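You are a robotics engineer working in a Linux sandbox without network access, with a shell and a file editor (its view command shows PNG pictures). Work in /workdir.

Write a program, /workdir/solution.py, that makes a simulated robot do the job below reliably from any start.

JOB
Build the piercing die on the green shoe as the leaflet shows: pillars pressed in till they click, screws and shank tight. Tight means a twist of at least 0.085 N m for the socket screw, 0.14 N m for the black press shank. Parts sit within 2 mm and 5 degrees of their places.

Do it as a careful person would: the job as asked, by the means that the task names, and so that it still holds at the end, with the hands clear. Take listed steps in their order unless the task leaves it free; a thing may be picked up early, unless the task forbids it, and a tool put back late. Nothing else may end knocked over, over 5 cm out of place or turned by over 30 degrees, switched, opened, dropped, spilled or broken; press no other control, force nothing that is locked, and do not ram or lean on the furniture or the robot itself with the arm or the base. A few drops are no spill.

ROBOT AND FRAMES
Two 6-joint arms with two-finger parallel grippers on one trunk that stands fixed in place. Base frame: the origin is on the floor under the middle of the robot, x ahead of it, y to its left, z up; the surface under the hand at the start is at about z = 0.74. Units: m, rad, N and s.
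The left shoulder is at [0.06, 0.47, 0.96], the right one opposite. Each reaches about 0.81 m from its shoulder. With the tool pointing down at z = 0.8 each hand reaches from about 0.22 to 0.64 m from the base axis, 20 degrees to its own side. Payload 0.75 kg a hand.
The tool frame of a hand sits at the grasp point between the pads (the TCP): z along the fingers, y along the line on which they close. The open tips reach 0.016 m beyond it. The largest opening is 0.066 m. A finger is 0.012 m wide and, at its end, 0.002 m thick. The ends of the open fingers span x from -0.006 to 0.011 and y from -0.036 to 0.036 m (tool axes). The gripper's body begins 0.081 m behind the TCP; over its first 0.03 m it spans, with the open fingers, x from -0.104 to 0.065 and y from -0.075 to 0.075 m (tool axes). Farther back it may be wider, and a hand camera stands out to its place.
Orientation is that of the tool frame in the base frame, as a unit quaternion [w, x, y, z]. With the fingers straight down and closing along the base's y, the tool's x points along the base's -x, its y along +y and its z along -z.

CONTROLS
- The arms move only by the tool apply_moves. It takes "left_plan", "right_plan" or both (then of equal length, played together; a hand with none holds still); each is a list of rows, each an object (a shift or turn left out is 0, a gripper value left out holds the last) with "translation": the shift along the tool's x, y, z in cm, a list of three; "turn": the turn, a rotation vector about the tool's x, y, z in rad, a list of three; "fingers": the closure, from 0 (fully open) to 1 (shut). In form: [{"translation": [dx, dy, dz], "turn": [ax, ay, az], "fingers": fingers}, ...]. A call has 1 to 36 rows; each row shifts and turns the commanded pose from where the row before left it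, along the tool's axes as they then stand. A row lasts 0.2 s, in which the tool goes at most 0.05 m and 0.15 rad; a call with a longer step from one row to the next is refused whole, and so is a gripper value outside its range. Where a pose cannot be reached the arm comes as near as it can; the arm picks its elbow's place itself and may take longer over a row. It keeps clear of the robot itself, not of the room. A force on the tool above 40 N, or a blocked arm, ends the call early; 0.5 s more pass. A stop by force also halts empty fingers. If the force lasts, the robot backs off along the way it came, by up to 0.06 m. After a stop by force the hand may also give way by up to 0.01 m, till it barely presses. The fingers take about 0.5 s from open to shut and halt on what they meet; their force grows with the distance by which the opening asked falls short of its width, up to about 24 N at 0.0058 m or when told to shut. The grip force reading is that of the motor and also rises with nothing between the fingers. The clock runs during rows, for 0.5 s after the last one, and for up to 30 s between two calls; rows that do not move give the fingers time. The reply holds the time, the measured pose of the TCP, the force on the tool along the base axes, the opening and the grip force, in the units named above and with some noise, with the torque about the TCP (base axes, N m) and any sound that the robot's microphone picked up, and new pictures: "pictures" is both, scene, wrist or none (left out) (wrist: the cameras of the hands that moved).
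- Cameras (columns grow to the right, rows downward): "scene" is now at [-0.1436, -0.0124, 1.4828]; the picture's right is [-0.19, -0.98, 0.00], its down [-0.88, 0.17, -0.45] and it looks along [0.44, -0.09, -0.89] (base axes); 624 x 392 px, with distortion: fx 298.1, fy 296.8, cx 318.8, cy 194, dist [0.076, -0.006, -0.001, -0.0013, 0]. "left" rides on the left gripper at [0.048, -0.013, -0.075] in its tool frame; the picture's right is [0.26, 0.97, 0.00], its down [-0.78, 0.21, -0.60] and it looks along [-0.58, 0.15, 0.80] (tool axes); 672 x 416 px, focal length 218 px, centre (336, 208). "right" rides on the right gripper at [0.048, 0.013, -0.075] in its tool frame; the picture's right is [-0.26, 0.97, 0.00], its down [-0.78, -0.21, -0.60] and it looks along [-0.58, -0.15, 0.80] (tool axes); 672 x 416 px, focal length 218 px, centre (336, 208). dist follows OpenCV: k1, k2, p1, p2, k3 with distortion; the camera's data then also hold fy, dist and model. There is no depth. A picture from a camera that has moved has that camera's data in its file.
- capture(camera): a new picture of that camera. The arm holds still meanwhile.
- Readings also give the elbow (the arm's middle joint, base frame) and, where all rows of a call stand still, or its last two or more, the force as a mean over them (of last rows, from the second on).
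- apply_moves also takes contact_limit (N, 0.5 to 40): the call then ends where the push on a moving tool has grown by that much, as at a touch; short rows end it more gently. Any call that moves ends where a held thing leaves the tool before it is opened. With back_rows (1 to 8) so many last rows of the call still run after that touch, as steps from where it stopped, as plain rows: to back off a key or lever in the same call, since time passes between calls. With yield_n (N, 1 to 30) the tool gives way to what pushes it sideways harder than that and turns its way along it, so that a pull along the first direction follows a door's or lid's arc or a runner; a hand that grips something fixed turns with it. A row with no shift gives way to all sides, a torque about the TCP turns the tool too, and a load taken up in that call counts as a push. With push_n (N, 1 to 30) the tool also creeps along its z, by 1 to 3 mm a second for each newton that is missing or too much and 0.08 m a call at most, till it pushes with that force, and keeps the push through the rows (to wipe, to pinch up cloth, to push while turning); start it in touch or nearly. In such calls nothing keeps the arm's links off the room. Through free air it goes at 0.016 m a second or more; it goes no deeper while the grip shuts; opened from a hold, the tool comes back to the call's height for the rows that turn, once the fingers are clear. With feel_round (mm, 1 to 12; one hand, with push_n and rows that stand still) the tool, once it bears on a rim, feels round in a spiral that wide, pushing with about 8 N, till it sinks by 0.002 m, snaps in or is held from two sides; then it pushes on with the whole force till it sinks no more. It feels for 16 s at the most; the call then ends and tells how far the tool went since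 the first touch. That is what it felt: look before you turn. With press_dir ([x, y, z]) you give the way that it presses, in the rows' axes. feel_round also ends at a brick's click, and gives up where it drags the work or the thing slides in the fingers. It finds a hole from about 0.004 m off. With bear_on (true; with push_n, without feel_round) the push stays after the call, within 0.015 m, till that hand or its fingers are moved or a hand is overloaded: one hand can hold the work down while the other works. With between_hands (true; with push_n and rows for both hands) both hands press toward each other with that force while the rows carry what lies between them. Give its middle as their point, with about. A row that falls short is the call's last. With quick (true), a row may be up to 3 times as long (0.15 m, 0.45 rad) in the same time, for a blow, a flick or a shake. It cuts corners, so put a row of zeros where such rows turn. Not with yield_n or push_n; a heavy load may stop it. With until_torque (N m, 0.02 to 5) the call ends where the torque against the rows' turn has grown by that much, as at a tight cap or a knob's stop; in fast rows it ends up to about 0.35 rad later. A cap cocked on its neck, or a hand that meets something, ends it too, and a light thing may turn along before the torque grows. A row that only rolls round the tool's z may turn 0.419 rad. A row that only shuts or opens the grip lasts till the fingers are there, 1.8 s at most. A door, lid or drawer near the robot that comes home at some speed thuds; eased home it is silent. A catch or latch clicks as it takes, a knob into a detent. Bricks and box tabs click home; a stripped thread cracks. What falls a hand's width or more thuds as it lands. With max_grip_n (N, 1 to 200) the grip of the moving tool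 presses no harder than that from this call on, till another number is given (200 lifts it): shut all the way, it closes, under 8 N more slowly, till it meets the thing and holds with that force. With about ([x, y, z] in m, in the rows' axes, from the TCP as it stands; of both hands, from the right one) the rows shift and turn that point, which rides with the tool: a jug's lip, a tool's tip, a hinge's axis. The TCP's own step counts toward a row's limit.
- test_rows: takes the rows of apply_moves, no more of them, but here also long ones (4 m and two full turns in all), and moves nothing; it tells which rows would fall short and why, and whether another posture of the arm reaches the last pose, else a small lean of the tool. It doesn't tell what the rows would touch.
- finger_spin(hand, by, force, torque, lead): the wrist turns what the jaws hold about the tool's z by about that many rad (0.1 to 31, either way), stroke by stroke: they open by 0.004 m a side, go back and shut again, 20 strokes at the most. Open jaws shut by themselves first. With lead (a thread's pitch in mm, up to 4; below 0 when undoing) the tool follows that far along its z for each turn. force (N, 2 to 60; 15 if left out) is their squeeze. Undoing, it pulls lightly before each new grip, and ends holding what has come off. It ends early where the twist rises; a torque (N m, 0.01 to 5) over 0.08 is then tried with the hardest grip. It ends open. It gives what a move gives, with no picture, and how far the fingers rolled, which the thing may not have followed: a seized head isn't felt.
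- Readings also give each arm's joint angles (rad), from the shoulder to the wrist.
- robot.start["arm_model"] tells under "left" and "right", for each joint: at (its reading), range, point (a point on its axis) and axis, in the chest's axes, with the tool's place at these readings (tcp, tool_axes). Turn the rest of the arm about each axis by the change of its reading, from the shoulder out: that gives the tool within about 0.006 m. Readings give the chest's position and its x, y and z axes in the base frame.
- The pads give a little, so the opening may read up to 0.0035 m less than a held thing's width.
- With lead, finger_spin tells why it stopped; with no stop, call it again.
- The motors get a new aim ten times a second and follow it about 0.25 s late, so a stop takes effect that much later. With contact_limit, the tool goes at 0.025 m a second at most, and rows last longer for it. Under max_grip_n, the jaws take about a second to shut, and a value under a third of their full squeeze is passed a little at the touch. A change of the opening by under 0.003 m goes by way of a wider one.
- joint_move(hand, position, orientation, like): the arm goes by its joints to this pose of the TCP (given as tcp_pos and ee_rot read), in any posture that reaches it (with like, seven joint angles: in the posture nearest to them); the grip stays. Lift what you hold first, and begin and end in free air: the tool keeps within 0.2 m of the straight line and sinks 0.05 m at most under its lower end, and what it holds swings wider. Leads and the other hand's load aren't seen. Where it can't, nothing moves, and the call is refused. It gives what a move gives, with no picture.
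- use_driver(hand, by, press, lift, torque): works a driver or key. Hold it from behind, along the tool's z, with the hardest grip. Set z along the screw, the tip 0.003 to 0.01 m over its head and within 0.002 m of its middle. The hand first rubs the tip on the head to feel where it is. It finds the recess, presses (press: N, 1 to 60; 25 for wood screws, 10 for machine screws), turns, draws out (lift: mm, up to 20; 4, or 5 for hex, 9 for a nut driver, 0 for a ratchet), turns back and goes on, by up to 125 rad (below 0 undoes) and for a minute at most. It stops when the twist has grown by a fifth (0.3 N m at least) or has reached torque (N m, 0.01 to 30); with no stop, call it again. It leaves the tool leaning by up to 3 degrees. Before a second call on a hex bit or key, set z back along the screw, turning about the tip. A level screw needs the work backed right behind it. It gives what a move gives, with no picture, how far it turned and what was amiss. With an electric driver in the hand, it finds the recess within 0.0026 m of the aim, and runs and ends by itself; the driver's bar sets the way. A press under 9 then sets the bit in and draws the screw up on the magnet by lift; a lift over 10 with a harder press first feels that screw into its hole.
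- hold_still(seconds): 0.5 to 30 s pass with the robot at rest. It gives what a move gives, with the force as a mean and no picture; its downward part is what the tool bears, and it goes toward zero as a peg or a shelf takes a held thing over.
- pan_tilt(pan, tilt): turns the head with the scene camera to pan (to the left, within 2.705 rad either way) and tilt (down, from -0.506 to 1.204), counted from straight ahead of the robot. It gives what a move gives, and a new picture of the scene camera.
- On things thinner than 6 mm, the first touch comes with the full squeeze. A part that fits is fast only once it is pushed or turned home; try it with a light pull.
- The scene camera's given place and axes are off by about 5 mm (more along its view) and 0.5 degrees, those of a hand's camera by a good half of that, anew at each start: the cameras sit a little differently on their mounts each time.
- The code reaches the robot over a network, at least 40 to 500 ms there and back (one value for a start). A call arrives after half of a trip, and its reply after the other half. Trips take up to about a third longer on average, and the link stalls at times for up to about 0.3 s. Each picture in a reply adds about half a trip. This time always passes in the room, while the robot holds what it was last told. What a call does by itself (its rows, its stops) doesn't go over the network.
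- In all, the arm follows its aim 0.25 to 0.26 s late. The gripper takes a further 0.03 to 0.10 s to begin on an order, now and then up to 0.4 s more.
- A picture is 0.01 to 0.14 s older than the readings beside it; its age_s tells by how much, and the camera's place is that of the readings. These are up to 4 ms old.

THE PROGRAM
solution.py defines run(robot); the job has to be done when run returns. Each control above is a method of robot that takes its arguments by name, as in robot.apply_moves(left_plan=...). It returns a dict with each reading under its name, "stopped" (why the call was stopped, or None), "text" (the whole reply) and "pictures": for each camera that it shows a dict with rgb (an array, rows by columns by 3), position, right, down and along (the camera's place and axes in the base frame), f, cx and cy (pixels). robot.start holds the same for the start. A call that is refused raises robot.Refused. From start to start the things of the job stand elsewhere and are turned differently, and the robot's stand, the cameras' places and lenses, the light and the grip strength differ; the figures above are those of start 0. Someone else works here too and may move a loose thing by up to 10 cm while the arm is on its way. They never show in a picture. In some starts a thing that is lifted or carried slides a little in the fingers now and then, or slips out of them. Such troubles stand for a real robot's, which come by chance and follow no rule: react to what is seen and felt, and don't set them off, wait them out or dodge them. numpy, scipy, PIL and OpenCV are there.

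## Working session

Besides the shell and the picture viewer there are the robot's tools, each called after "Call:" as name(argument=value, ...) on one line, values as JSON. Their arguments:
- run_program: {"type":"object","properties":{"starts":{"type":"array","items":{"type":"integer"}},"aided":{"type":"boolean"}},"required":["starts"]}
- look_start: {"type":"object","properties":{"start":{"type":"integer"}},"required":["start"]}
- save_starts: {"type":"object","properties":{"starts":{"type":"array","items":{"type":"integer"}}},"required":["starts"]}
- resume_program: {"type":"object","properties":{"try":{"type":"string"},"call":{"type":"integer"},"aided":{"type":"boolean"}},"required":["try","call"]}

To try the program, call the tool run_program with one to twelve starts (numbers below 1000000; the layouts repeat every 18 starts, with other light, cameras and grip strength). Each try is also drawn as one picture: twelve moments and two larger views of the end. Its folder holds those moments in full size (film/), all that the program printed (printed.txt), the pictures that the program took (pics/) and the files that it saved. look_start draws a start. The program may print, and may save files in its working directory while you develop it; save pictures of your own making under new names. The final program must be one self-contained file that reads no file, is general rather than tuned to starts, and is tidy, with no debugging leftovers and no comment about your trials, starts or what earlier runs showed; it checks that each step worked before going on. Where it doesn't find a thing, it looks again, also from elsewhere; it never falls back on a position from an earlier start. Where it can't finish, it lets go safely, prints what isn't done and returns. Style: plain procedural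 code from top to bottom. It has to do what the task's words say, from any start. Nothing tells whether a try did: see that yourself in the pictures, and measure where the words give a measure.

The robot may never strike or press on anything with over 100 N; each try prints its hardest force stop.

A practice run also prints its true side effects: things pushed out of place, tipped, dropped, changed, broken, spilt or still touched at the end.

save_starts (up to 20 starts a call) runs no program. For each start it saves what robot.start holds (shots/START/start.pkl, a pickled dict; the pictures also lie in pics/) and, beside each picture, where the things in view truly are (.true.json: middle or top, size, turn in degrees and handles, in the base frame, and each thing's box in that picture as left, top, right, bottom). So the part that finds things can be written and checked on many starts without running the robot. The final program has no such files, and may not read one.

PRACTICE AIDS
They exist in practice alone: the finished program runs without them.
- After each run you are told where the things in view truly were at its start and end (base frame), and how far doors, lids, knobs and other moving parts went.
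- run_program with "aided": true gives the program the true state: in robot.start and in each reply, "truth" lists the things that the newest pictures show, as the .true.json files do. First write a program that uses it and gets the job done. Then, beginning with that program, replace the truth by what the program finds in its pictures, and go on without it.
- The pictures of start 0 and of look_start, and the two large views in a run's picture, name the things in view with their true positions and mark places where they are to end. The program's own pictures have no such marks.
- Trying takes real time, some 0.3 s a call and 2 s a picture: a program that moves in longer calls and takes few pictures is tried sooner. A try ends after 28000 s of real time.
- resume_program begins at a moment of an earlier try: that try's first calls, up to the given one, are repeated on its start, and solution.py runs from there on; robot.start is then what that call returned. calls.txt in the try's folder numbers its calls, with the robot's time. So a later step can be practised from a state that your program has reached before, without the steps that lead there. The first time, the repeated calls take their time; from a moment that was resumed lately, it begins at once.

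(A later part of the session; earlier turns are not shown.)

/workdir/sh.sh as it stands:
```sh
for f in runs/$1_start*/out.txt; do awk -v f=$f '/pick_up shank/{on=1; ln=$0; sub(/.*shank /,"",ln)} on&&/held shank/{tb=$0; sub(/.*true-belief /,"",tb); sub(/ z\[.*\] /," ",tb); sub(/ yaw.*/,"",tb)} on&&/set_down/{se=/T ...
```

```bash
cd /workdir && bash sh.sh 045 2>&1 | cut -c1-200 | head -120
```

```text
157 left c0.9 lean 30 [5. 2.8 0.7] tilt 2 [1. 0.5 102. ]0.4 [2. 0.9 101.3]0.6 [3.3 1.1 101. ]1.3 [1.2 1.3 99.1]6.4 
157 left c0.9 lean 30 [3.6 5.4 3.9] tilt 4 [0.9 -0.4 99.2]0.3 [1.2 -0.9 94.8]0.6 
170 right c0.5 lean 20 [-0.8 0.7 2. ] tilt 1 [-0.4 0.5 99.4]0.6 [-0.7 0.4 96.3]0.3 
171 right c0.1 lean 10 [-1.3 -1. -0.4] tilt 1 [0.4 0. 101.4]0.2 [0.7 -0.1 98.6]0.3 
173 right c0.6 lean -25 [-3.7 -0.7 -0.5] tilt 2 [-1.2 -0.1 102.6]0.7 [-3.2 -1.5 102.6]1.3 [-2.9 -1.7 102.6]1.3 [-1.4 -3.4 102.4]2.0 
173 right c0.6 lean -25 [-3.6 0.2 1.7] tilt 1 [0.5 1.3 100.5]0.1 [-1.5 0.3 100.6]0.4 [2. -0.7 97.2]1.4 [5.9 3.3 93.2]5.3 
173 right c0.6 lean -25 [-5.3 2.6 6.3] tilt 6 [-0.7 -2.2 97.8]0.6 [-1.9 -3.6 96.3]0.9 
173 right c0.0 lean 0 [-3.8 -0.5 0.5] tilt 1 [0.6 -0.4 98.4]0.2 [-0.1 0. 98. ]0.2 
174 right c5.8 lean -40 [-1.5 -1. -0. ] tilt 1 [-0.6 -0.6 102.2]1.0 [0.1 0.2 98.9]1.8 
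175 left c0.9 lean 30 [4.4 1.9 0.1] tilt 1 [-0.2 0.6 101.7]0.1 [-0.1 -0.3 98.6]0.5 
176 right c0.0 lean 0 [-5.4 -0.4 -0.9] tilt 1 [1. -0.3 99.1]0.5 [0.9 0.5 98.5]0.6 
177 right c2.8 lean 20 [-2.6 2.4 0.8] tilt 3 [-1.3 0.3 101.7]0.5 [-2.2 0.5 101.8]0.5 [-1.8 1.9 101. ]1.2 [-1.3 0.8 97.9]8.7 
177 right c2.8 lean 20 [-4.6 1. 6.4] tilt 5 [-0.4 1.2 98.2]0.6 [-2.7 -0.1 95.3]0.7 
177 left c2.9 lean 40 [-3.4 2.7 8.2] tilt 180 [0.1 -0.4 99.5]0.4 [0.2 -1.3 95.4]0.4 
180 right c0.3 lean 20 [4.3 -0.1 1.1] tilt 3 [1.2 -0.3 99.7]0.2 [0.6 -1. 96.5]0.4 
181 right c0.3 lean 5 [4.4 -1.2 1.8] tilt 1 [-1.2 0.4 100.4]0.2 [-0.9 -0.2 100. ]0.2 [-2.3 -0.4 99.6]0.3 [-3.4 -0.3 99.7]0.5 
181 right c0.3 lean 5 [4. -0.5 0.9] tilt 2 [0.2 1.2 100.9]0.3 [-1.3 0.1 99.4]0.4 [-1.1 -0.3 96.9]2.6 [1.5 -0.4 94.7]6.5 
181 right c0.3 lean 5 [2.2 -3.1 4.5] tilt 7 [0.9 -0.7 99.6]0.4 [-2.1 -2.5 97.2]0.4 
181 left c8.1 lean -40 [3. -1.2 0. ] tilt 1 [-0.2 -0.3 98.6]0.5 [-0.4 1. 98.6]0.4 
```

```bash
cd /workdir && cat src/h_carry.py
```

```text
# ---------------------------------------------------------------- carrying a part

def holds(hand, name):
    return abs(arms[hand]["opening"] - (GRIPS[kind_of(name)][2] - 1) * MM) < 0.003


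def withdraw(hand, opening, step):
    """Open the fingers and step back."""
    stay(hand, relax=True)
    arms[hand]["held"] = None
    move(hand, tool_now(hand) @ step, 0.4, touching=True, fingers=opening)
    reset_command(hand, tool_now(hand))


def draw_out(hand, S):
    """Lift the held part clear of its place S; where it binds, stir it loose."""
    name = arms[hand]["held"]
    clear, line = S[2, 3] + entry_at(name, S) + 0.01, tool_now(hand)
    for _ in range(9):
        before = things[name]["T"][2, 3]
        if before > clear:
            return
        step = min(clear + 0.008 - before, 0.025)
        move(hand, raised(line, tool_now(hand)[2, 3] + step - line[2, 3]), 0.35, touching=True)
        if things[name]["T"][2, 3] < before + 0.3 * step:
            reset_command(hand, tool_now(hand))
            stir(hand, things[name]["T"], 0.001, -0.005, 1)
    withdraw(hand, opening_for(name), stand_off(name))
    raise Missing(name + " does not come free")


def pick_up(way):
    """Look at a part from close by, take it and lift it clear."""
    name, hand, thing = way["name"], way["hand"], things[way["name"]]
    park(but=hand)
    thing["T"] = thing["T"] @ about_z(way["spins"][0])
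    travel(hand, thing["T"] @ way["grasp"] @ stand_off(name), opening_for(name))
    if not refit(look(hand), thing, spread_of(3, 0.7, 0.3, 2, thing["T"])):
        raise Missing(name + " is no longer where it was")
    G = thing["T"] @ way["grasp"]
    settle(hand, G @ stand_off(name), 3 * MM)
    move(hand, G, 0.4, relax=True)
    if settle(hand, G, 1 * MM) < 4 * MM:
        stay(hand, fingers=0)
    if not holds(hand, name):
        withdraw(hand, opening_for(name), stand_off(name))
        raise Missing(name + " did not come between the fingers")
    arms[hand].update(held=name, grip=inv(tool_now(hand)) @ thing["T"])
    draw_out(hand, thing["T"])
    refit_held(look(hand))


def seen_sunk(hand, S):
    """Whether a picture shows the held part upright, and as low against the die as its place S."""
    view = look(hand)
    refit_held(view)
    T = things[arms[hand]["held"]]["T"]
    lifted = fit(view, die(), spread_of(1, 2, 0.25, 0.3))["T"][2, 3] - TABLE
    return -0.004 < T[2, 3] - S[2, 3] - lifted < 0.0018 and T[2, 2] > np.cos(4 * DEG)


def feed(hand, S, entry):
    """Lower the held part to S, stirring it wherever it catches. Returns how high above S it stays."""
    name, grip = arms[hand]["held"], arms[hand]["grip"]
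    thing, slender = things[name], kind_of(name) in SLENDER
    loose = kind_of(name) == "punch"        # its point has play in the first hole, and has a second one to find

    def height():
        return thing["T"][2, 3] - S[2, 3]

    move(hand, raised(S, entry + 0.004) @ inv(grip), 0.3)
    gap, out = max(height() - entry, 0), S[:2, 3] - SHOULDER[hand][:2]
    swing = out * gap * (SHOULDER[hand][2] - thing["T"][2, 3]) / (out @ out)      # a dip swings the hand inward
    trim(hand, pose((*swing, 0)) @ S)
    dip(hand, max(height() - entry, 0) + 0.003)
    if 0 < entry < 0.006:       # too shallow for the joints to tell whether the part is in
        for reach in (0.002, 0.0035, 0.002):
            stir(hand, S, reach, 0.0025)
            if seen_sunk(hand, S):
                return 0.0
        return entry
    caught, stirs, line = height() > entry - 0.002, 0, None
    while height() > 0.0012 and not thing.get("clicked"):
        if stirs >= (2 if slender or height() > entry - 0.003 else 4) + (not caught):
            break
        if caught:
            stirs += 1
            reach = 0.001 + stirs * (0.0005 if slender else 0.001)
            if loose and height() < entry / 2:
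                stir(hand, S, reach + 0.0005, 0.0025, 2 + stirs, guided=True)
            else:
                press = 0.0025 + 0.0015 * stirs * (line is not None)
                stir(hand, thing["T"] if height() < entry - 0.003 else S, reach, press, 1 + stirs + (not slender))
        before = height()
        if before < -0.001:
            break
        if before < entry - 0.005:
            if line is None:
                line = S @ inv(grip) if loose else tool_now(hand)
            step = min(before + 0.002, 0.008 if slender else 0.012)
            move(hand, raised(line, tool_now(hand)[2, 3] - step - line[2, 3]), 0.25, touching=True)
        else:
            step = min(before + 0.002, 0.004)
            dip(hand, step)
        caught = before - height() < 0.4 * min(step, before)
        if before - height() >= 0.005:
            stirs = 0
    return height()


def press_home(hand):
    """Press the held pillar until it clicks. If it seems to sink far, it is only giving way in the fingers."""
    thing = things[arms[hand]["held"]]
    lowest = thing["T"][2, 3] - 0.006
    for depth in (0.008, 0.012, 0.016, 0.02, 0.02):
        if thing.get("clicked") or thing["T"][2, 3] < lowest:
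            break
        dip(hand, depth)
        if depth > 0.015 and not thing.get("clicked"):
            stir(hand, thing["T"], 0.002, 0.012, 2)
    return thing.get("clicked", False)


def hover_over(hand, S):
    """Hold the part above its place S, wherever it now sits in the fingers. Returns a view from there."""
    name = arms[hand]["held"]
    for _ in range(3):
        hover = raised(S, entry_at(name, S) + 0.02) @ inv(arms[hand]["grip"])
        if strain(hand, hover) + crowding(*hand_points(hand, hover, arms[hand]["opening"]), [name]) > BLOCKED:
            break
        travel(hand, hover)
        view = look(hand)
        if refit_held(view):
            return view
    raise Trouble(name + " has turned too far in the fingers")


def seen_on_die(hand, name, target):
    """Measure a part that was put at a target on the die: from above and, where that leaves doubt, from the side.

    From above, a punch that stands on the stripper looks like one that is in. Returns whether the part was seen."""
    thing = things[name]

    def seen_in(view):
        refit_die(view)
        thing["T"] = on_die(target)
        return refit(view, thing, spread_of(0.7, 4, 1, 1, thing["T"]))

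    if kind_of(name) != "punch" and seen_in(look(hand)) and abs(off_seat(name, target)) < 0.0025:
        return True
    return seen_in(side_view(hand, carry(on_die(target), (0, 0, thing["size"][2]))))


def set_down(hand, target, seated):
    """Put the held part at a target, given on the die or on the table, let go and see where it is."""
    name = arms[hand]["held"]
    thing, must_click = things[name], seated and kind_of(name) == "pillar"
    slack = 0.008 if seated and kind_of(name) == "screw" else 0.003     # a screw slides down the rest of its hole

    def place():
        return on_die(target) if seated else target

    for aside in np.array([0, 1, -1, 0, 2, -2]) * (1.3 if "sections" in thing else 2) * MM:
        if seated and "sections" not in thing:      # a plate hides the die from above: look past it first
            travel(hand, pose((-0.07, 0, entry_at(name, place()) + 0.032)) @ place() @ inv(arms[hand]["grip"]))
            find_die(hand)
        view = hover_over(hand, place())
        if seated:
            refit_die(view)
        aim = pose(aside * np.cross(tool_now(hand)[:3, 1], (0, 0, 1))) @ place()
        height = feed(hand, aim, entry_at(name, place()))
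        if thing.get("clicked") or -0.004 < height < slack and (not must_click or press_home(hand)):
            break
        draw_out(hand, place())
        if seated and kind_of(name) == "screw":     # it hardly shows against the stripper: look at it over the table
            travel(hand, pose(0.22 * (SHOULDER[hand] - place()[:3, 3]) * [1, 1, 0]) @ tool_now(hand))
            refit_held(look(hand))
    else:
        raise Trouble(name + " does not go in")
    withdraw(hand, opening_for(name), stand_off(name))
    thing["T"] = place()
    if not (seen_on_die(hand, name, target) if seated else refit(look(hand), thing, spread_of(2, 0.7, 1, 1, target))):
        raise Missing(name + " is not seen where it was put")


def put_aside():
    """Set down what a hand still holds: on its old place in the rack or on its rest, else on a spare spot."""
    for hand, arm in arms.items():
        if arm["held"]:
            name, here, home = arm["held"], {(hand, 0): (0, 0)}, things[arm["held"]].get("home")
            way = dict(transfer(name, here, {} if home is None else stances(name, home, [hand])), target=home)
            if way["cost"] > 14:
                way = min(way, detour(name, here), key=lambda way: way["cost"])
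            if way["cost"] == np.inf:
                raise Trouble("there is no place for " + name)
            set_down(hand, way["target"] @ about_z(way["spins"][1]), False)


def look_for(name, places, again):
    """Find a part anew: at the places where it may have stayed, else anywhere on the table."""
    views, thing = survey(again), things.pop(name)
    twins = [other for other in things.values() if (other["size"][:2] == thing["size"][:2]).all()]

    def unclaimed(found):
        return [(T, score) for T, score in found
                if all(distance(twin, centre_of(dict(thing, T=T))) > 0.003 for twin in twins)]

    def poses(views):
        found = unclaimed(locate(views, thing, T, spread_of(3, 3, 2, 3, T), 5) for T in places)
        if top_score(found) < LIKELY and "sections" in thing:
            found += unclaimed(candidates(sifted(views, thing["colour"]), kind_of(name), "upright", TABLE))
        for apart in (True, False) if "sections" in thing else (False,):
            if top_score(found) < SURE:
                found += unclaimed(fallen_poses(views, thing, apart))
        return found

    try:
        relocate_die(views)
        thing["T"] = seek(views, name, poses)
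    finally:
        things[name] = thing


def off_seat(name, seat):
    """How far a part is above its seat on the die; infinite where it is not over that seat."""
    error = inv(on_die(seat)) @ things[name]["T"]
    askew = 0 if "sections" in things[name] else abs(error[1, 0])
    if np.hypot(*error[:2, 3]) > 0.0035 or error[2, 2] < np.cos(3.5 * DEG) or askew > 0.04 or error[2, 3] < -0.004:
        return np.inf
    if kind_of(name) == "pillar":
        return 0 if things[name].get("clicked") else np.inf
    return error[2, 3]


def best_way(name, target):
    """The way to carry a part to a target on the die: directly where that suits a hand, else by a spare spot."""
    here = stances(name, things[name]["T"], lifting=True)
    goal = None if target is None else stances(name, on_die(target))
    way = dict(transfer(name, here, goal or {}), target=target, seated=True)
    if way["cost"] > 14:
        other = detour(name, here, goal)
        if other["cost"] + 6 < way["cost"]:
            way = dict(other, seated=False)
    if way["cost"] == np.inf:
        raise Missing("no hand can get at " + name)
    return way


def bring(name, seat=None, early=0.0, finish=None):
    """Bring a part to its seat on the die, letting go of it early above that, and finish it there.

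    With no seat, bring it to a spare spot."""
    places, lost = [things[name]["T"]], 0
    for _ in range(9):
        try:
            if lost:
                look_for(name, places, lost - 1)
                lost = 0
            put_aside()
            if seat is not None and off_seat(name, seat) < 0.003 + early * bool(finish):
                return finish(name, seat, early) if finish else None
            way = best_way(name, None if seat is None else raised(seat, early))
            target = way["target"] @ about_z(way["spins"][1])
            places = [things[name]["T"], on_die(target) if way["seated"] else target]
            pick_up(way)
            set_down(way["hand"], target, way["seated"])
            if seat is None:
                return None
        except Trouble as trouble:
            print(trouble)
            lost += bool(lost) or isinstance(trouble, Missing)
    raise Trouble(name + " could not be put in its place")
```

```bash
cd /workdir && cat src/g_hands.py
```

```text
# ---------------------------------------------------------------- fine moves and looks

PARK = {hand: tool_pose((0.25, 0.48 * SIDE[hand], 1.03), 0, 0) for hand in HANDS}
# Where the left hand looks from (x, y, z, yaw, lean); the right one mirrors it.
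OUTLOOKS = [(0.27, 0.30, 1.00, 0, 0), (0.35, 0.27, 0.93, -90, 0), (0.40, 0.28, 0.98, 0, 5),
            (0.50, 0.28, 0.99, 0, 20), (0.48, 0.10, 0.98, -10, 25), (0.45, 0.10, 0.93, -70, 35),
            (0.38, 0.02, 0.93, -90, 10), (0.38, 0.08, 0.97, 0, 12), (0.33, 0.15, 0.93, 20, 30),
            (0.36, 0.15, 0.93, 80, 0), (0.29, 0.06, 0.97, 0, 0), (0.36, 0.12, 0.93, -50, -15)]


def view_in(reply, hand):
    picture = reply["pictures"][hand]
    return dict(hand=hand, q=arms[hand]["q"].copy(), opening=arms[hand]["opening"], rgb=picture["rgb"], f=picture["f"],
                centre=np.array([picture["cx"], picture["cy"]]) - 0.5, table=np.log([150, 145, 115.0]))


def stay(hand, rows=1, **options):
    return follow({hand: [arms[hand]["q"]] * rows}, touching=True, **options)


def look(hand):
    return view_in(stay(hand, pictures="wrist"), hand)


def settle(hand, T, tolerance):
    """Take out what the joints' friction has left of the way to T. Returns the distance that remains."""
    for _ in range(3):
        shift, turn = np.linalg.norm(twist(inv(tool_now(hand)) @ T).reshape(2, 3), axis=1)
        if shift < tolerance and turn < 0.012 or shift > 0.02:
            break
        follow({hand: [inverse(hand, T)]}, relax=True)
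    return np.linalg.norm((tool_now(hand) - T)[:3, 3])


def travel(hand, T, fingers=None):
    """Go to T over everything that stands between; the fingers take their opening before the way down."""
    for _ in range(3):
        path, above = route(hand, T)
        if not follow({hand: path})["cut"]:
            if not follow({hand: straight(hand, above, T)}, True, fingers=fingers)["cut"]:
                return
        reset_command(hand, raised(tool_now(hand), 0.01))
    raise Trouble(f"the way of the {hand} arm is blocked")


def park(but=None):
    for hand in HANDS:
        if hand != but and np.linalg.norm((tool_now(hand) - PARK[hand])[:3, 3]) > 0.05:
            travel(hand, PARK[hand])


def side_view(hand, point):
    """A view of a point on the die from low down, in which heights show well."""
    poses = [about_z(-SIDE[hand] * yaw * DEG, point) @ tool_pose((-0.015 - rise, 0, rise), 0, 25 * DEG)
             for yaw in range(0, 61, 10) for rise in (0.03, 0.05, 0.08, 0.12)]
    travel(hand, min(poses, key=lambda T: strain(hand, T) + crowding(*hand_points(hand, T, OPEN)) + 60 * T[2, 3]), OPEN)
    return look(hand)


def close_views(point):
    """Pictures of a point from close by, from up to three sides."""
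    options, views, yaws = [], [], np.arange(-8, 8) * np.pi / 8
    for hand, yaw, lean, rise in itertools.product(HANDS, yaws, (0, 20, 40), (0.08, 0.12, 0.16)):
        T = about_z(yaw, point) @ tool_pose((-0.05 - 0.001 * lean, 0, rise), 0, lean * DEG)
        if strain(hand, T) < 4:
            eye = (T @ arms[hand]["mount"])[:3, 3]
            hidden = any(hides(thing, carry(inv(thing["T"]), [point]), carry(inv(thing["T"]), eye))[0]
                         for thing in things.values())
            cost = strain(hand, T) + crowding(*hand_points(hand, T, OPEN)) + 40 * rise + 6 * hidden
            options.append((cost, hand, yaw, T))
    while options and len(views) < 3:
        cost, hand, yaw, T = min(options, key=lambda option: option[0])
        if cost > 16:
            break
        park(but=hand)
        travel(hand, T, OPEN)
        views.append(look(hand))
        options = [option for option in options if abs(wrapped(option[2] - yaw)) > 0.7]
    return views


def survey(again):
    """Pictures of the whole table from both hands. Each time again they are taken from other places."""
    dx, dy, dz = [(0, 0, 0), (-0.03, 0.04, 0.01), (0, -0.04, 0.03)][again % 3]
    views = []
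    for hand in HANDS:
        park()
        for x, y, z, yaw, lean in OUTLOOKS:
            T = tool_pose((x + dx, (y + dy) * SIDE[hand], z + dz), yaw * DEG * SIDE[hand], lean * DEG)
            path = paced([arms[hand]["q"], inverse(hand, T)])
            views.append(view_in(follow({hand: path}, True, fingers=OPEN, pictures="wrist"), hand))
    park()
    return views


def refit(view, thing, spread):
    """Take a thing's pose from a close view, if that shows it."""
    result = fit(view, thing, spread)
    if result["score"] > 0.48:
        thing["T"] = result["T"]
    return result["score"] > 0.48


def refit_die(view, shift=1.5, yaw=0.6):
    """Take the die's pose from a close view; the farther off it is found, the better it has to show."""
    best = dict(T=things["shoe"]["T"], score=0)
    for widen, enough in ((1, 0.48), (4, 0.62), (10, 0.65)):
        if best["score"] < 0.68:
            result = fit(view, die(), spread_of(shift * widen, 1.5, 0.25, yaw * widen))
            if result["score"] > max(enough, best["score"] + 0.08) and result["count"] > 100:
                best = result
    move_die(best["T"])
    return best["score"] > 0


def relocate_die(views):
    """Take the die's pose from a survey, whether it has been pushed a little or far."""
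    found = [locate(views, die(), things["shoe"]["T"], spread_of(shift, 0.5, 0.2, 0.4 * shift)) for shift in (3, 15)]
    move_die(max(found, key=lambda entry: entry[1])[0])


def find_die(hand, shift=1.5, yaw=0.6):
    """Look where the die is; returns the view."""
    view = look(hand)
    refit_die(view, shift, yaw)
    return view


def refit_held(view):
    """Measure how the part sits in the fingers; it can slide along the pads and swivel between them.

    Returns whether it sits much as it did."""
    arm, tool = arms[view["hand"]], tool_now(view["hand"])
    thing = things[arm["held"]]
    best = dict(T=thing["T"], score=0.7 if kind_of(arm["held"]) == "screw" else 0.4)
    trials = [(0.7, 1, 0), (2.5, 4, 0), (7, 14, 0)] + [(5, 10, angle) for angle in (-25, 25, -50, 50, -75, 75)]
    seen, count = 0, None
    for slide, swivel, angle in trials:
        if best["score"] > 0.8 or angle and seen > 0.45 or seen > 0.45 and count < 30:
            break
        G = inv(about_y(angle * DEG) @ arm["grip"])
        lever = np.block([[G[:3, :3], np.cross(G[:3, 3], G[:3, :3].T).T], [np.zeros((3, 3)), G[:3, :3]]])
        spread = np.diag(np.r_[np.r_[slide, 1, slide] * MM, np.r_[1, swivel, 1] * DEG] ** 2)
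        if "sections" in thing:     # a round part slides along its axis
            spread[:3, :3] = (np.outer(G[2, :3], G[2, :3]) * slide ** 2 + np.eye(3) * 0.5) * MM ** 2
        result = fit(view, thing, lever @ spread @ lever.T, tool @ inv(G))
        count = count or result["count"] + 1
        if not angle:
            result["score"] *= min(1.2 * result["count"] / count, 1)
            seen = max(seen, result["score"])
        best = result if result["score"] > max(best["score"] + 0.04, 0.62 * bool(angle)) else best
    change = twist(inv(thing["T"]) @ best["T"])
    thing["T"], arm["grip"] = best["T"], inv(tool) @ best["T"]
    return np.linalg.norm(change[:3]) < 0.008 and np.linalg.norm(change[3:]) < 6 * DEG


def wrist_step(hand, point, shift, yaw=0.0):
    """Joint readings that shift a point of the tool sideways and turn it about the vertical, by the wrist alone."""
    T, J = forward(hand, arms[hand]["q"] + arms[hand]["offset"])
    slide = J[:3, 3:] + np.cross(J[3:, 3:].T, point - T[:3, 3]).T
    A = np.vstack([slide[:2], 0.06 * J[5, 3:]])
    step = np.linalg.solve(A.T @ A + 0.008 ** 2 * np.eye(3), A.T @ np.r_[shift[:2], 0.06 * yaw])
    return arms[hand]["q"] + np.r_[0, 0, 0, step]


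def elbow_step(hand, point, shift):
    """Joint readings that shift a point of the tool a little, without the shoulder and its wide friction band."""
    T, J = forward(hand, arms[hand]["q"] + arms[hand]["offset"])
    slide = J[:3, 2:5] + np.cross(J[3:, 2:5].T, point - T[:3, 3]).T
    step = np.linalg.solve(slide.T @ slide + 0.008 ** 2 * np.eye(3), slide.T @ shift)
    return arms[hand]["q"] + np.r_[0, 0, step, 0]


def wrapped(angle):
    return (angle + np.pi) % (2 * np.pi) - np.pi


def sunk(hand, q, depth):
    """Joint readings lower by depth through the shoulder alone, which presses without twisting the hand."""
    return q + [0, depth / np.hypot(*(tool_now(hand)[:2, 3] - SHOULDER[hand][:2])), 0, 0, 0, 0]


def off_aim(hand, aim):
    """Where the foot of the held part is, and the shift and turn that it lacks to its aim."""
    thing = things[arms[hand]["held"]]
    yaw = 0.0 if "sections" in thing else wrapped(heading(aim) - heading(thing["T"]))
    return thing["T"][:3, 3], aim[:2, 3] - thing["T"][:2, 3], yaw


def trim(hand, aim):
    """Bring the held part over its aim by the wrist."""
    for _ in range(2):
        foot, shift, yaw = off_aim(hand, aim)
        if np.hypot(*shift) + 0.06 * abs(yaw) < 0.7 * MM:
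            break
        follow({hand: [wrist_step(hand, foot, shift, yaw)]}, touching=True)


def stir(hand, aim, reach, press, turns=3, guided=False):
    """Rub the held part round its aim in a growing spiral while bearing on it lightly.

    Until a hole guides it, a slender part is rubbed only along the line on which the fingers close,
    where it cannot swivel."""
    foot, shift, yaw = off_aim(hand, aim)
    name, across = arms[hand]["held"], tool_now(hand)[:2, 1]
    sway = 0.0 if "sections" in things[name] else min(reach / 0.2, 0.7 * DEG)
    start, path = random.uniform(0, 2 * np.pi), []
    for k in range(1, 6 * turns + 1):
        share, angle = k / (6 * turns), start + k * np.pi / 3
        circle = reach * share * np.array([np.cos(angle), np.sin(angle)])
        if kind_of(name) in SLENDER and not guided:
            circle = across * (across @ circle)
        turn = yaw + sway * np.sqrt(share) * np.sin(1.4 * k)
        path.append(sunk(hand, wrist_step(hand, foot, shift + circle, turn), press))
    path += [sunk(hand, wrist_step(hand, foot, shift, yaw), press)] * 2
    return follow({hand: path}, touching=True, rub=1.0)


def dip(hand, depth):
    return follow({hand: [sunk(hand, arms[hand]["q"], depth * share) for share in (0.3, 0.65, 1)]}, touching=True)
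```

```bash
cd /workdir && cat src/i_job.py; cat seg.sh; cat ev.sh; cat sh.sh
```

```text
# ---------------------------------------------------------------- screwing

# Pitch and depth of the grip on the head (mm), and the twist to be read at the wrist (N m), friction included.
THREADS = {"screw": (1.0, 4, 0.21), "shank": (1.5, 12, 0.26)}
STROKE = 2.6


def roll(hand, angle, **options):
    """Turn the last joint alone, to an angle counted the way that tightens."""
    q, end = arms[hand]["q"], -SIDE[hand] * angle
    angles = np.linspace(q[5], end, int(abs(end - q[5]) / 0.4) + 2)[1:]
    return follow({hand: [np.r_[q[:5], a] for a in angles]}, touching=True, **options)


def rolled(hand):
    return -SIDE[hand] * arms[hand]["q"][5]


def centre_on(hand, point, slack):
    """Bring the middle between the fingertips to a point, or up to slack below it."""
    for _ in range(4):
        tips = carry(tool_now(hand), (0, 0, 0.016))
        shift = point - tips
        shift[2] -= np.clip(shift[2], 0, slack)
        if shift[2] < -0.0025:
            dip(hand, -shift[2] - 0.0015)
        elif np.hypot(*shift[:2]) > 0.0009 or abs(shift[2]) > 0.0005:
            follow({hand: [elbow_step(hand, tips, shift)]}, touching=True)
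        else:
            break


def tighten(hand, name, head, tight):
    """Turn on in small steps until the twist is reached, or until the head stands fast and its corners part the pads.

    The pads' middle is kept over the head, which would otherwise work its way out of them.
    Returns the twist, or None if the head is still loose at the end of the stroke."""
    stay(hand, fingers=0)
    twists, narrowest = [0.0], arms[hand]["opening"]
    while holds(hand, name) and rolled(hand) < STROKE:
        pads, along = carry(tool_now(hand), (0.002, 0, 0.016)), tool_now(hand)[:3, 0]
        q = wrist_step(hand, pads, along * (along @ (head - pads))) - [0, 0, 0, 0, 0, 0.22 * SIDE[hand]]
        twists.append(follow({hand: [q]}, touching=True)[hand + "_wrist_torque"][2])
        narrowest = min(narrowest, arms[hand]["opening"])
        if min(twists[-2:]) >= tight or arms[hand]["opening"] > narrowest + 0.3 * MM and max(twists[-3:]) > 0.15:
            return max(twists[-3:])
    return None


def screw_down(name, seat, length):
    """Turn a part that stands in its thread down by the thread's length. Tighten it twice, with a weak grip more."""
    thing, (pitch, depth, tight) = things[name], THREADS[kind_of(name)]
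    opening, lead = (GRIPS[kind_of(name)][2] + 12) * MM, pitch * MM / (2 * np.pi)

    def tips(height):
        return carry(on_die(seat), (0, 0, thing["size"][2] - depth * MM + height))

    def upright(hand, height):
        return tool_pose(tips(height + 0.016), bearing(hand, tips(0)) + STROKE, 0)

    hand = min(HANDS, key=lambda hand: np.linalg.norm(wrist_of(hand, upright(hand, 0))))
    to_go, twists, firm = length / lead, [], False
    park(but=hand)
    for attempt in range(4):
        travel(hand, upright(hand, length + depth * MM + 0.02), opening)
        find_die(hand)
        move(hand, upright(hand, length * (not attempt) + 0.002), 0.3)
        while to_go > -25:
            running = to_go > 3.5 and not attempt
            height = to_go * lead * running
            centre_on(hand, tips(height), max(height - 0.001, 0))
            start, back = rolled(hand), -STROKE
            if running:
                roll(hand, min(STROKE, start + to_go - 2), fingers=0)
            elif twist_now := tighten(hand, name, tips(0), tight):
                twists.append(twist_now)
                firm = len(twists) >= (2 if max(twists) >= tight else 4)
                back += (rolled(hand) + STROKE - 0.45) % (np.pi / 3)       # a fresh grip, on the head's flats
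            if firm or not holds(hand, name):
                break
            to_go -= rolled(hand) - start
            if not running:     # a tight head draws the hand aside, where a finger would catch on it
                stay(hand, fingers=opening)
                centre_on(hand, tips(0), 0)
            roll(hand, back, fingers=opening)
        withdraw(hand, opening, stand_off(name))
        if firm:
            return
        if to_go <= -25:
            break
    raise (Trouble if seen_on_die(hand, name, seat) else Missing)(name + " does not get tight")


# ---------------------------------------------------------------- sliding the die

WORK_X = 0.345      # with the shoe this near, a hand can stand upright over each of its threads
SHARES = np.linspace(0, 1, 7)


def loose_parts():
    return [name for name in SMALL_PARTS if "seat" not in things[name]]


def lane(start, end):
    """Points that the shoe passes through between two shifts."""
    body = carry(things["shoe"]["T"], body_points(things["shoe"]))
    return np.vstack([body + shift for shift in np.linspace(start, end, 11)])


def work_shift():
    """The shift that brings the shoe into good reach of both arms, with a free way there and straight back."""
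    x, y = things["shoe"]["T"][:2, 3]

    def cost(shift):
        points = np.vstack([lane(0, shift), lane(shift, shift * (0.1, 1, 0))]) + [0, 0, 0.016]
        tight = crowding(points, np.full(len(points), 0.015), loose_parts() + ["shoe", "dowel 1", "dowel 2"])
        return tight + 30 * max(abs(y + shift[1]) - 0.04, 0) + 10 * abs(shift[1])

    return min((np.array([WORK_X - x, aside, 0]) for aside in np.linspace(-0.025, 0.025, 11)), key=cost)


def handhold(hand, point, depth, opening, shift):
    """The tool's pose at a point of the die that suits a hand best along the die's way and keeps it to its side."""
    touched = loose_parts() + ["shoe", "dowel 1", "dowel 2"]
    moving = touched + [name for name, thing in things.items() if "seat" in thing]
    S = things["shoe"]["T"]

    def cost(T):
        aside = (SIDE[hand] * (carry(T, BODY) - S[:3, 3])[:, 1]).min()
        poses = [pose(share * shift) @ T for share in SHARES]
        return (max(strain(hand, P) + crowding(*hand_points(hand, P, opening), moving) for P in poses)
                + crowding(*hand_points(hand, T, opening), touched) + 8 * (1 + T[2, 2]) + 2000 * max(0.022 - aside, 0))

    return inv(S) @ min((grasp_pose(carry(S, np.array(point) * MM), -SIDE[hand] * yaw * DEG, lean * DEG, depth)
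                         for yaw in range(30, 91, 10) for lean in range(20, 61, 5)), key=cost)


def slide_die(handholds, shift, gap):
    """Move both hands by a shift, the die following them after a gap; then see where it has got to.

    The die's drag and the joints' friction may add up to a stop on force; a few of these are ridden out."""
    starts, length = {hand: on_die(T) for hand, T in handholds.items()}, np.linalg.norm(shift)
    done, stops = 0.0, 0
    while done < 1 and stops < 6 and (gap or min(arm["opening"] for arm in arms.values()) > 0.003):
        shares = np.unique(np.minimum(done + np.arange(1, 16) * 0.003 / length, 1))
        lifts = np.clip(0.4 * (shares * length - gap), 0, 0.5 * gap)     # a pushing finger would bear down on the die
        paths = {hand: [inverse(hand, raised(pose(share * shift) @ T, lift)) for share, lift in zip(shares, lifts)]
                 for hand, T in starts.items()}
        done = shares[-1]
        if follow(paths, touching=True)["cut"]:
            done = min((tool_now(hand) - T)[:3, 3] @ shift for hand, T in starts.items()) / length ** 2
            stops += 1
    moved = np.mean([(tool_now(hand) - T)[:3, 3] for hand, T in starts.items()], 0)
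    move_die(pose(moved * max(1 - gap / np.linalg.norm(moved), 0)) @ things["shoe"]["T"])
    for hand in HANDS:
        withdraw(hand, 0 if gap else 0.026, pose((0, 0, -0.06)))
    views = [view_in(stay(hand, fingers=OPEN, pictures="wrist"), hand) for hand in HANDS]
    if not all([refit_die(view, 4, 2) for view in views]):
        relocate_die(survey(0))


def dowel_holds(shift):
    return {hand: handhold(hand, (x, y, 36), 0.005, 0.026, shift) for hand, (x, y) in zip(HANDS, DOWELS)}


def in_the_way(shift):
    """The loose parts that the shoe or the hands would come near while drawing it."""
    hands = np.vstack([hand_points(hand, pose(share * shift) @ on_die(T), 0.026)[0]
                       for hand, T in dowel_holds(shift).items() for share in SHARES])
    start, passed, found = lane(0, 0 * shift), lane(0, shift), []
    for name in loose_parts():
        gap, gap_now, from_hands = (distance(things[name], points).min() for points in (passed, start, hands))
        if gap < 0.015 or gap < min(0.03, gap_now - 0.003) or from_hands < 0.012:
            found.append(name)
    return sorted(found, key=lambda name: -things[name]["size"][2])


def take_dowel(hand, T):
    """Grip a dowel with the tool at T on the die. Returns whether the fingers have it."""
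    travel(hand, on_die(T) @ pose((0, 0, -0.045)), 0.026)
    find_die(hand, 2.5, 1)
    move(hand, on_die(T), 0.4, relax=True)
    if settle(hand, on_die(T), 1.5 * MM) < 5 * MM:
        stay(hand, fingers=0)
    return 0.003 < arms[hand]["opening"] < 0.008


def draw_near():
    """Clear the shoe's lane and draw the shoe toward the robot by its two dowels."""
    shift = work_shift()
    goal = things["shoe"]["T"][:3, 3] + shift
    for _ in range(9):
        blocking = in_the_way(shift)
        if blocking:
            bring(blocking[0])
            continue
        handholds = dowel_holds(shift)
        if all([take_dowel(hand, T) for hand, T in handholds.items()]):
            slide_die(handholds, shift, 0)
        else:
            for hand in HANDS:
                withdraw(hand, 0.026, pose((0, 0, -0.06)))
        shift = goal - things["shoe"]["T"][:3, 3]
        if np.linalg.norm(shift) < 0.015:
            return
    raise Trouble("the shoe could not be drawn near")


def push_back(home):
    """Push the die straight back to where the shoe stood, with the shut fingers against its near face."""
    for _ in range(4):
        park()
        length = (home - things["shoe"]["T"])[0, 3]
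        if length < 0.025:
            break
        shift = np.array([length + 0.003, 0, 0])
        handholds = {hand: handhold(hand, (-80 * SIDE[hand], -62, 12), 0, 0, shift) for hand in HANDS}
        for hand, T in handholds.items():
            travel(hand, on_die(T) @ pose((0, 0, -0.03)), 0)
            move(hand, on_die(T), 0.4, relax=True)
            settle(hand, on_die(T), 2 * MM)
        slide_die(handholds, shift, 0.01)
    if np.linalg.norm((home - things["shoe"]["T"])[:3, 3]) > 0.045:
        raise Trouble("the die does not go back to its place")


# ---------------------------------------------------------------- the job

# The leaflet's steps: the kind of part, its seat on the shoe, and how far above that the fingers let go of it (mm).
STEPS = ([("die plate", (0, 0, 22), 0), ("stripper", (0, 0, 33), 0)]
         + [("screw", (x, y, 15), 6) for x, y in SCREW_HOLES]
         + [("pillar", (x, y, 5.5), 0) for x, y in PILLAR_HOLES[::-1]]
         + [("spring", (x, y, 26), 0) for x, y in PILLAR_HOLES]
         + [("punch plate", (0, 0, 72), 0)]
         + [("punch", (x, y, 38), 0.5) for x, y in PUNCH_HOLES[::-1]]
         + [("blue plate", (0, 0, 92), 0), ("shank", (0, 0, 92.5), 5)])


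def start_up(robot):
    """Begin with an empty map and both hands parked."""
    link["robot"] = robot
    things.clear()
    add_thing("base", pose((-0.006, 0, TABLE)))
    for hand in HANDS:
        arms[hand] = dict(offset=np.zeros(6), mount=CAMERA[hand], held=None)
    for hand in sorted(HANDS, key=lambda hand: -SIDE[hand] * robot.start[hand + "_tcp_pos"][1]):
        reset_command(hand, PARK[hand])


def map_everything():
    """Calibrate the arms and find all things, with fresh pictures from other places for what is not seen."""
    stages = [map_shoe, map_table, map_plates, map_rack, map_block, map_small_parts]
    for again in range(4):
        views = survey(again)
        try:
            while stages:
                stages[0](views)
                stages.pop(0)
            return
        except Trouble as trouble:
            print(trouble)
    raise Trouble("not everything was found")


def do_step(kind, seat, early):
    """Put the handiest part of a kind on its seat, and screw it down if it has a thread."""
    seat, early = seat_at(*seat), early * MM
    names = [name for name, thing in things.items() if kind_of(name) == kind and "seat" not in thing]
    if len(names) > 1:
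        goal = stances(names[0], on_die(raised(seat, early)))
        names.sort(key=lambda name: transfer(name, stances(name, things[name]["T"]), goal)["cost"])
    bring(names[0], seat, early, screw_down if kind in THREADS else None)
    join_die(names[0], seat)


def let_go():
    """Set down whatever is still held: in a good place or, failing that, right below."""
    try:
        put_aside()
    except Trouble:
        for hand, arm in arms.items():
            if arm["held"]:
                foot = things[arm["held"]]["T"][2, 3]
                move(hand, raised(tool_now(hand), TABLE - foot), 0.3, touching=True, contact_limit=15)
                withdraw(hand, opening_for(arm["held"]), stand_off(arm["held"]))


def run(robot):
    """Map the table, draw the shoe near, build the die on it, push it back and take the hands away."""
    steps, home = list(STEPS), None
    try:
        start_up(robot)
        map_everything()
        home = things["shoe"]["T"]
        draw_near()
        while steps:
            do_step(*steps[0])
            steps.pop(0)
    except Exception as trouble:
        print(f"Stopped: {trouble}. Not done: {', '.join(step[0] for step in steps)}.")
    for ending in (let_go, lambda: home is None or push_back(home), park):
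        try:
            ending()
        except Exception as trouble:
            print(f"Not done: {trouble}.")
    if not steps:
        print("The die is built.")
seg () 
{ 
    awk -v a=$2 -v b=$3 '($1+0>=a && $1+0<=b)||($1+0==0&&f){print} {f=($1+0>=a&&$1+0<=b)}' runs/$1/out.txt | sed 's/  */ /g; s/true-belief/tb/; s/\[ /[/g' | cut -c1-${4:-135}
}
for s in "$@"; do echo == $s; grep -E "DROP|found|not seen|no hand|did not|no longer|not go|lost|STATE end|Stopped|Not done|too far|not come|not get|is not seen|blocked|Error|built|too long|pop" runs/$s/out.txt | sed 's/true-belief/tb/' | cut -c1-135 | uniq; done
for f in runs/$1_start*/out.txt; do awk -v f=$f '/pick_up shank/{on=1; ln=$0; sub(/.*shank /,"",ln)} on&&/held shank/{tb=$0; sub(/.*true-belief /,"",tb); sub(/ z\[.*\] /," ",tb); sub(/ yaw.*/,"",tb)} on&&/set_down/{se=/True/} on&&se&&/feed (left|right)/{printf "%s %s %s ", substr(f,15,3), ln, tb; g=1} g&&/= (dip|stir|move)/{s=$0; sub(/.*= /,"",s); t=s; sub(/ tilt.*/,"",s); sub(/.*\[/,"[",s); sub(/.*tilt /,"",t); sub(/ F.*/,"",t); printf "%s%s ", s, t} g&&/= feed/{print ""; g=0}' $f; done | sed 's/  */ /g; s/\[ /[/g' | cut -c1-230
```

```bash
cd /workdir && . seg.sh; grep -n "STATE" runs/045_start177/out.txt | tail -3; seg 045_start177 625 760 150 | tail -120
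```

```text
458: 567 1413  == STATE step 12 punch
483: 594 1468  == STATE step 13 blue plate
506: 620 1524  == STATE step 14 shank
 625 1540 draw_out right [555. -434.7 739.8]
 626 1542 = move [394.7 211.5 17.1] tilt 0.2 F[-2. -1. -10.] tz-0.02 o23.9
 627 1543 held shank 0.70 0.80 [1. -0.1 1.2 0.9 2.5 -0. ] tb [0.9 4.7 -0.4] z[0.758, 0.807] tilt 0 yaw -46.0
 627 1543 set_down right [0. 0. 97.5] True
 630 1554 held shank 0.85 [0.2 0.4 -0.4 0.5 0.1 0. ] tb [-2.6 2.4 0.8] z[0.863, 0.914] tilt 3 yaw -160.0
 630 1554 fit die s0.80 n407 [0.1 0.2 -0. ] tb [-3. 2.6 11. ] z
 630 1554 feed right [350. -36.6 837.5] 4.0
 633 1558 = trim [-1.5 0.2 104.4] tilt 0.6 F[0. 3. 3.] tz0.03 o23.9
 634 1559 = dip 5.9 [-1.3 0.3 101.7] tilt 0.5 F[-6. -10. 4.] tz0.03 o23.9
 635 1564 = stir 2.0 2.5 [-2.2 0.5 101.8] tilt 0.5 F[-4. -6. 4.] tz0.02 o23.9
 636 1565 held shank 0.86 [0.5 1. -0.3 0.2 -1.1 0. ] tb [-3. 2. 0.7] z[0.841, 0.893] tilt 5 yaw -159.0
 636 1565 = seen_sunk False h 4.0 die 0.2 s0.86 tilt 1.6
 637 1570 = stir 3.5 2.5 [-1.8 1.9 101. ] tilt 1.2 F[-0. 0. 6.] tz0.02 o23.9
 638 1571 held shank 0.41 0.86 [3.6 6.3 -0.3 0.5 -9.5 0.2] tb [-4.4 1.7 2. ] z[0.839, 0.895] tilt 14 yaw -159.0
 638 1571 = seen_sunk False h 3.2 die 0.0 s0.85 tilt 10.7
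 639 1577 = stir 2.0 2.5 [-1.3 0.8 97.9] tilt 8.7 F[0. -0. 8.] tz0.01 o23.9
 640 1578 held shank 0.48 0.72 0.72 [7.7 10.5 0.4 -0.1 -16.7 0.5] tb [-6.3 -1.1 5.4] z[0.836, 0.896] tilt 30 yaw -162.0
 640 1578 = seen_sunk False h 0.7 die -0.1 s0.82 tilt 25.4
 640 1578 = feed 4.0
 640 1578 draw_out right [350. -36.6 837.5]
 641 1580 = move [-12.2 7.7 115.4] tilt 25.1 F[0. -0. -10.] tz-0.02 o23.9
 644 1587 held shank 0.80 0.75 0.80 [0. 0.3 0.1 0.1 -0.6 -0. ] tb [-4.6 1. 6.4] z[0.867, 0.919] tilt 5 yaw -158.0
 644 1587 fit die s0.79 n508 [0.5 0.3 0. ] tb [-3.5 2.3 11. ] z
 644 1587 feed right [351.2 -35.2 837.5] 4.0
 647 1591 = trim [-1.2 1.2 106.3] tilt 0.2 F[-12. -19. -3.] tz-0.01 o23.9
 648 1593 = dip 7.8 [-0.4 1.2 98.2] tilt 0.6 F[-11. -18. -4.] tz0.03 o23.9
 649 1597 = stir 2.0 2.5 [-2.7 -0.1 95.3] tilt 0.7 F[-11. -18. -4.] tz0.03 o23.9
 650 1598 held shank 0.82 [0.1 0. 0.2 -0.1 -0.2 -0. ] tb [-4.8 1.4 6.6] z[0.841, 0.893] tilt 3 yaw -158.0
 650 1598 = seen_sunk True h -1.9 die -0.1 s0.81 tilt 0.5
 650 1598 = feed 0.0
 654 1606 fit die s0.83 n522 [-0.1 0.1 0. ] tb [-3.4 2.2 11. ] z
 654 1606 fit shank s0.33 n85 [-0.5 0.2 -5.5 -0.9 -0.4 -0. ] tb [-6.4 -23.8 -7.3] z[0.837, 0.872] tilt 90 yaw 173.0
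 654 1606 side_view right [0.4 -0. 0.9]
 657 1615 fit die s0.80 n659 [0.1 -0.1 -0. ] tb [-3.5 2.3 11. ] z
 657 1615 fit shank s0.31 n104 [-0.3 0.5 8. -1.1 0.6 0. ] tb [-6.5 -23.7 -7.3] z[0.837, 0.872] tilt 90 yaw 173.0
 657 1615 = seen_on_die NOT SEEN
shank is not seen where it was put
 657 1615 look_for shank 0
 657 1615 survey 0
 687 1741 = likeliest shank [np.float64(0.75), np.float64(0.4), np.float64(0.38), np.float64(0.38)]
 687 1741 found shank [346. -71. 855.] tilt 90 tb [-2.1 10.9 -0. ] z[0.837, 0.872] tilt 90 yaw 173.0
 687 1741 pick_up shank left c2.9 lean 40
 690 1759 fit shank s0.80 n110 [0.3 -0.6 -0.2 0.4 -0. 0. ] tb [-2.6 11.5 0.1] z[0.837, 0.872] tilt 90 yaw 173.0
 696 1770 draw_out left [343.4 -96. 855. ]
 697 1772 = move [59.3 -5. 130.8] tilt 90.0 F[0. -1. -10.] tz0.31 o23.9
 698 1772 held shank 0.75 0.75 0.75 [0.2 0.6 0.3 -0. 0.2 -0. ] tb [-2.8 11.6 0.2] z[0.854, 0.889] tilt 90 yaw 174.0
 698 1772 set_down left [0. 0. 97.5] True
 702 1786 held shank 0.78 0.78 0.77 [-0.4 -0.4 0.1 0.2 -1.1 -0. ] tb [-3.4 2.7 8.2] z[0.87, 0.92] tilt 180 yaw -66.0
 702 1786 fit die s0.86 n301 [0.7 1. -0.2] tb [-3.9 1.4 11. ] z
 702 1786 feed left [350.9 -35.4 837.5] 4.0
 704 1789 = trim [0.1 0.1 103.1] tilt 0.4 F[-0. 1. 1.] tz-0.19 o23.9
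 705 1790 = dip 4.6 [0.1 -0.4 99.5] tilt 0.4 F[-2. 2. 4.] tz-0.22 o23.9
 706 1795 = stir 2.0 2.5 [0.2 -1.3 95.4] tilt 0.4 F[-5. 5. 1.] tz0.05 o23.9
 707 1796 held shank 0.83 [-0.1 -0.1 0. 0. -0.3 -0. ] tb [-3.5 2.7 8. ] z[0.843, 0.893] tilt 178 yaw -66.0
 707 1796 = seen_sunk True h -2.3 die 1.4 s0.88 tilt 0.1
 707 1796 = feed 0.0
 711 1803 fit die s0.80 n412 [0.2 -0.7 -0.1] tb [-4. 2. 11.] z[0.
 711 1803 fit shank s0.85 n100 [-1.1 0.3 -3.6 0.5 -1.2 0. ] tb [-3.9 3.1 8.4] z[0.842, 0.892] tilt 180 yaw -67.0
 711 1803 = off_seat -3.6
 711 1803 side_view left [0.4 -0. 0.9]
 714 1810 fit die s0.81 n634 [-0.3 -0.7 0.4] tb [-3.8 2.8 11. ] z
 714 1810 fit shank s0.89 n92 [0.1 0.5 -3.7 0.6 -0.9 -0. ] tb [-4.8 3.7 8.5] z[0.842, 0.892] tilt 180 yaw -67.0
 714 1810 = off_seat 1.3
 714 1810 screw_down shank [0. 0. 92.5] 5.0
 719 1830 fit die s0.81 n680 [-0.2 0.5 -0.1] tb [-3.5 2.3 11. ] z
 721 1834 = dip 2.1 [1.1 2.6 136.3] tilt 0.7 F[2. 3. 5.] tz0.02 o36.7
 724 1837 = centre_on 4.0 [0.7 0.8 132.5] tilt 0.2 F[0. 2. 4.] tz-0.03 o36.7
 725 1841 roll 2.59 [0.7 0.8 132.2] tilt 0.3 F[-2. -0. 4.] tz0.00 o24.4 
 726 1846 roll -2.60 [0.9 1.8 131.2] tilt 0.4 F[-1. -2. 1.] tz-0.05 o37.4 
 730 1850 = centre_on 2.8 [0.5 0.4 131.2] tilt 0.3 F[-9. -12. 0.] tz-0.01 o37.4
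 731 1854 roll 2.59 [0. 2.6 131.5] tilt 0.2 F[-6. -10. -0.] tz-0.03 o24.2 
 732 1859 roll -2.60 [0.2 2.5 131.5] tilt 0.3 F[-2. -2. 1.] tz0.01 o37.2 
 735 1862 = centre_on 1.5 [0.8 0.2 131.2] tilt 0.5 F[-4. -8. 1.] tz0.02 o37.2
 736 1866 roll 2.59 [0.3 1.1 131.2] tilt 0.2 F[-3. -5. 1.] tz0.02 o23.8 
 737 1871 roll -2.59 [1.3 1.4 130.9] tilt 0.4 F[-4. -5. -0.] tz-0.01 o37.1 
 738 1872 = centre_on 0.3 [0.2 0.7 131. ] tilt 0.3 F[1. 0. 2.] tz-0.02 o37.1
 739 1875 roll 0.75 [-0.3 1.5 130.9] tilt 0.0 F[-4. -5. 1.] tz0.00 o24.0 
 740 1879 roll -2.60 [-0.6 1.9 130.9] tilt 0.1 F[5. 8. 4.] tz-0.03 o36.8 
 744 1883 = centre_on [0.8 0.4 129.9] tilt 0.5 F[-7. -10. -1.] tz-0.01 o36.8
 744 1883 tighten right shank [0.4 -0. 0.9] 260.0
 745 1885 roll -2.60 [0.5 0.5 130.2] tilt 0.4 F[-3. -3. 1.] tz-0.02 o23.9
 746 1886 roll -2.39 [1.3 -0.6 130.2] tilt 0.7 F[-4. -6. 1.] tz0.02 o23.9
 747 1887 roll -2.18 [1.3 -0.7 130.2] tilt 0.8 F[-5. -6. -0.] tz0.06 o23.9
 748 1888 roll -1.96 [1.3 -0.8 130.1] tilt 0.8 F[0. -0. 1.] tz0.08 o23.9
 749 1890 roll -1.75 [1.4 -0.8 130. ] tilt 0.8 F[-0. -0. -1.] tz0.05 o23.9
 750 1891 roll -1.54 [1.4 -1. 130. ] tilt 0.9 F[-1. -2. -1.] tz0.05 o23.9
 751 1892 roll -1.33 [0.8 -1.7 129.9] tilt 1.0 F[-5. -9. 1.] tz0.07 o23.9
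 752 1893 roll -1.11 [-0.9 -2.1 130. ] tilt 1.0 F[0. 1. 1.] tz0.00 o23.9
 753 1894 roll -0.90 [-0.8 -2.1 130.4] tilt 1.0 F[-12. -15. -0.] tz0.02 o23.9
 754 1896 roll -0.68 [-1.5 -1.9 130.6] tilt 1.0 F[1. 4. 2.] tz0.04 o23.9
 755 1897 roll -0.47 [-1.8 -1.7 130.4] tilt 0.9 F[3. 4. 2.] tz0.06 o23.9
 756 1898 roll -0.26 [-2.7 -0.6 130. ] tilt 0.8 F[-2. -4. 0.] tz0.08 o23.9
 757 1899 roll -0.04 [-2.6 -1.1 130. ] tilt 0.9 F[4. 7. 2.] tz0.07 o23.9
 758 1900 roll 0.17 [-2.9 -1.5 130.2] tilt 0.9 F[-4. -6. -0.] tz0.01 o23.9
 759 1902 roll 0.39 [-3.2 0.1 130.1] tilt 0.7 F[-4. -6. -0.] tz0.03 o23.9
 760 1903 roll 0.59 [-3.7 -0.1 130.3] tilt 0.8 F[2. 5. 4.] tz0.03 o23.9
```

```bash
cd /workdir && . seg.sh; grep -n "STATE" runs/045_start178/out.txt | tail -3; tail -5 runs/045_start178/out.txt | cut -c1-150; grep -E "^ *[0-9]+ +[0-9]+" runs/045_start178/out.txt | tail -1
```

```text
441: 520 1123  == STATE step 7 spring
470: 551 1195  == STATE step 8 punch plate
495: 580 1248  == STATE step 9 punch
  File "/workdir/harness.py", line 21, in g
    if r['time_s']-S.get('t_step',r['time_s'])>S.get('cap',420) or r['time_s']>3600: raise SystemExit('step too long')
                                                                                     ^^^^^^^^^^^^^^^^^^^^^^^^^^^^^^^^^
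SystemExit: step too long
 783 1668  END cpu 59
 783 1668  END cpu 59
```

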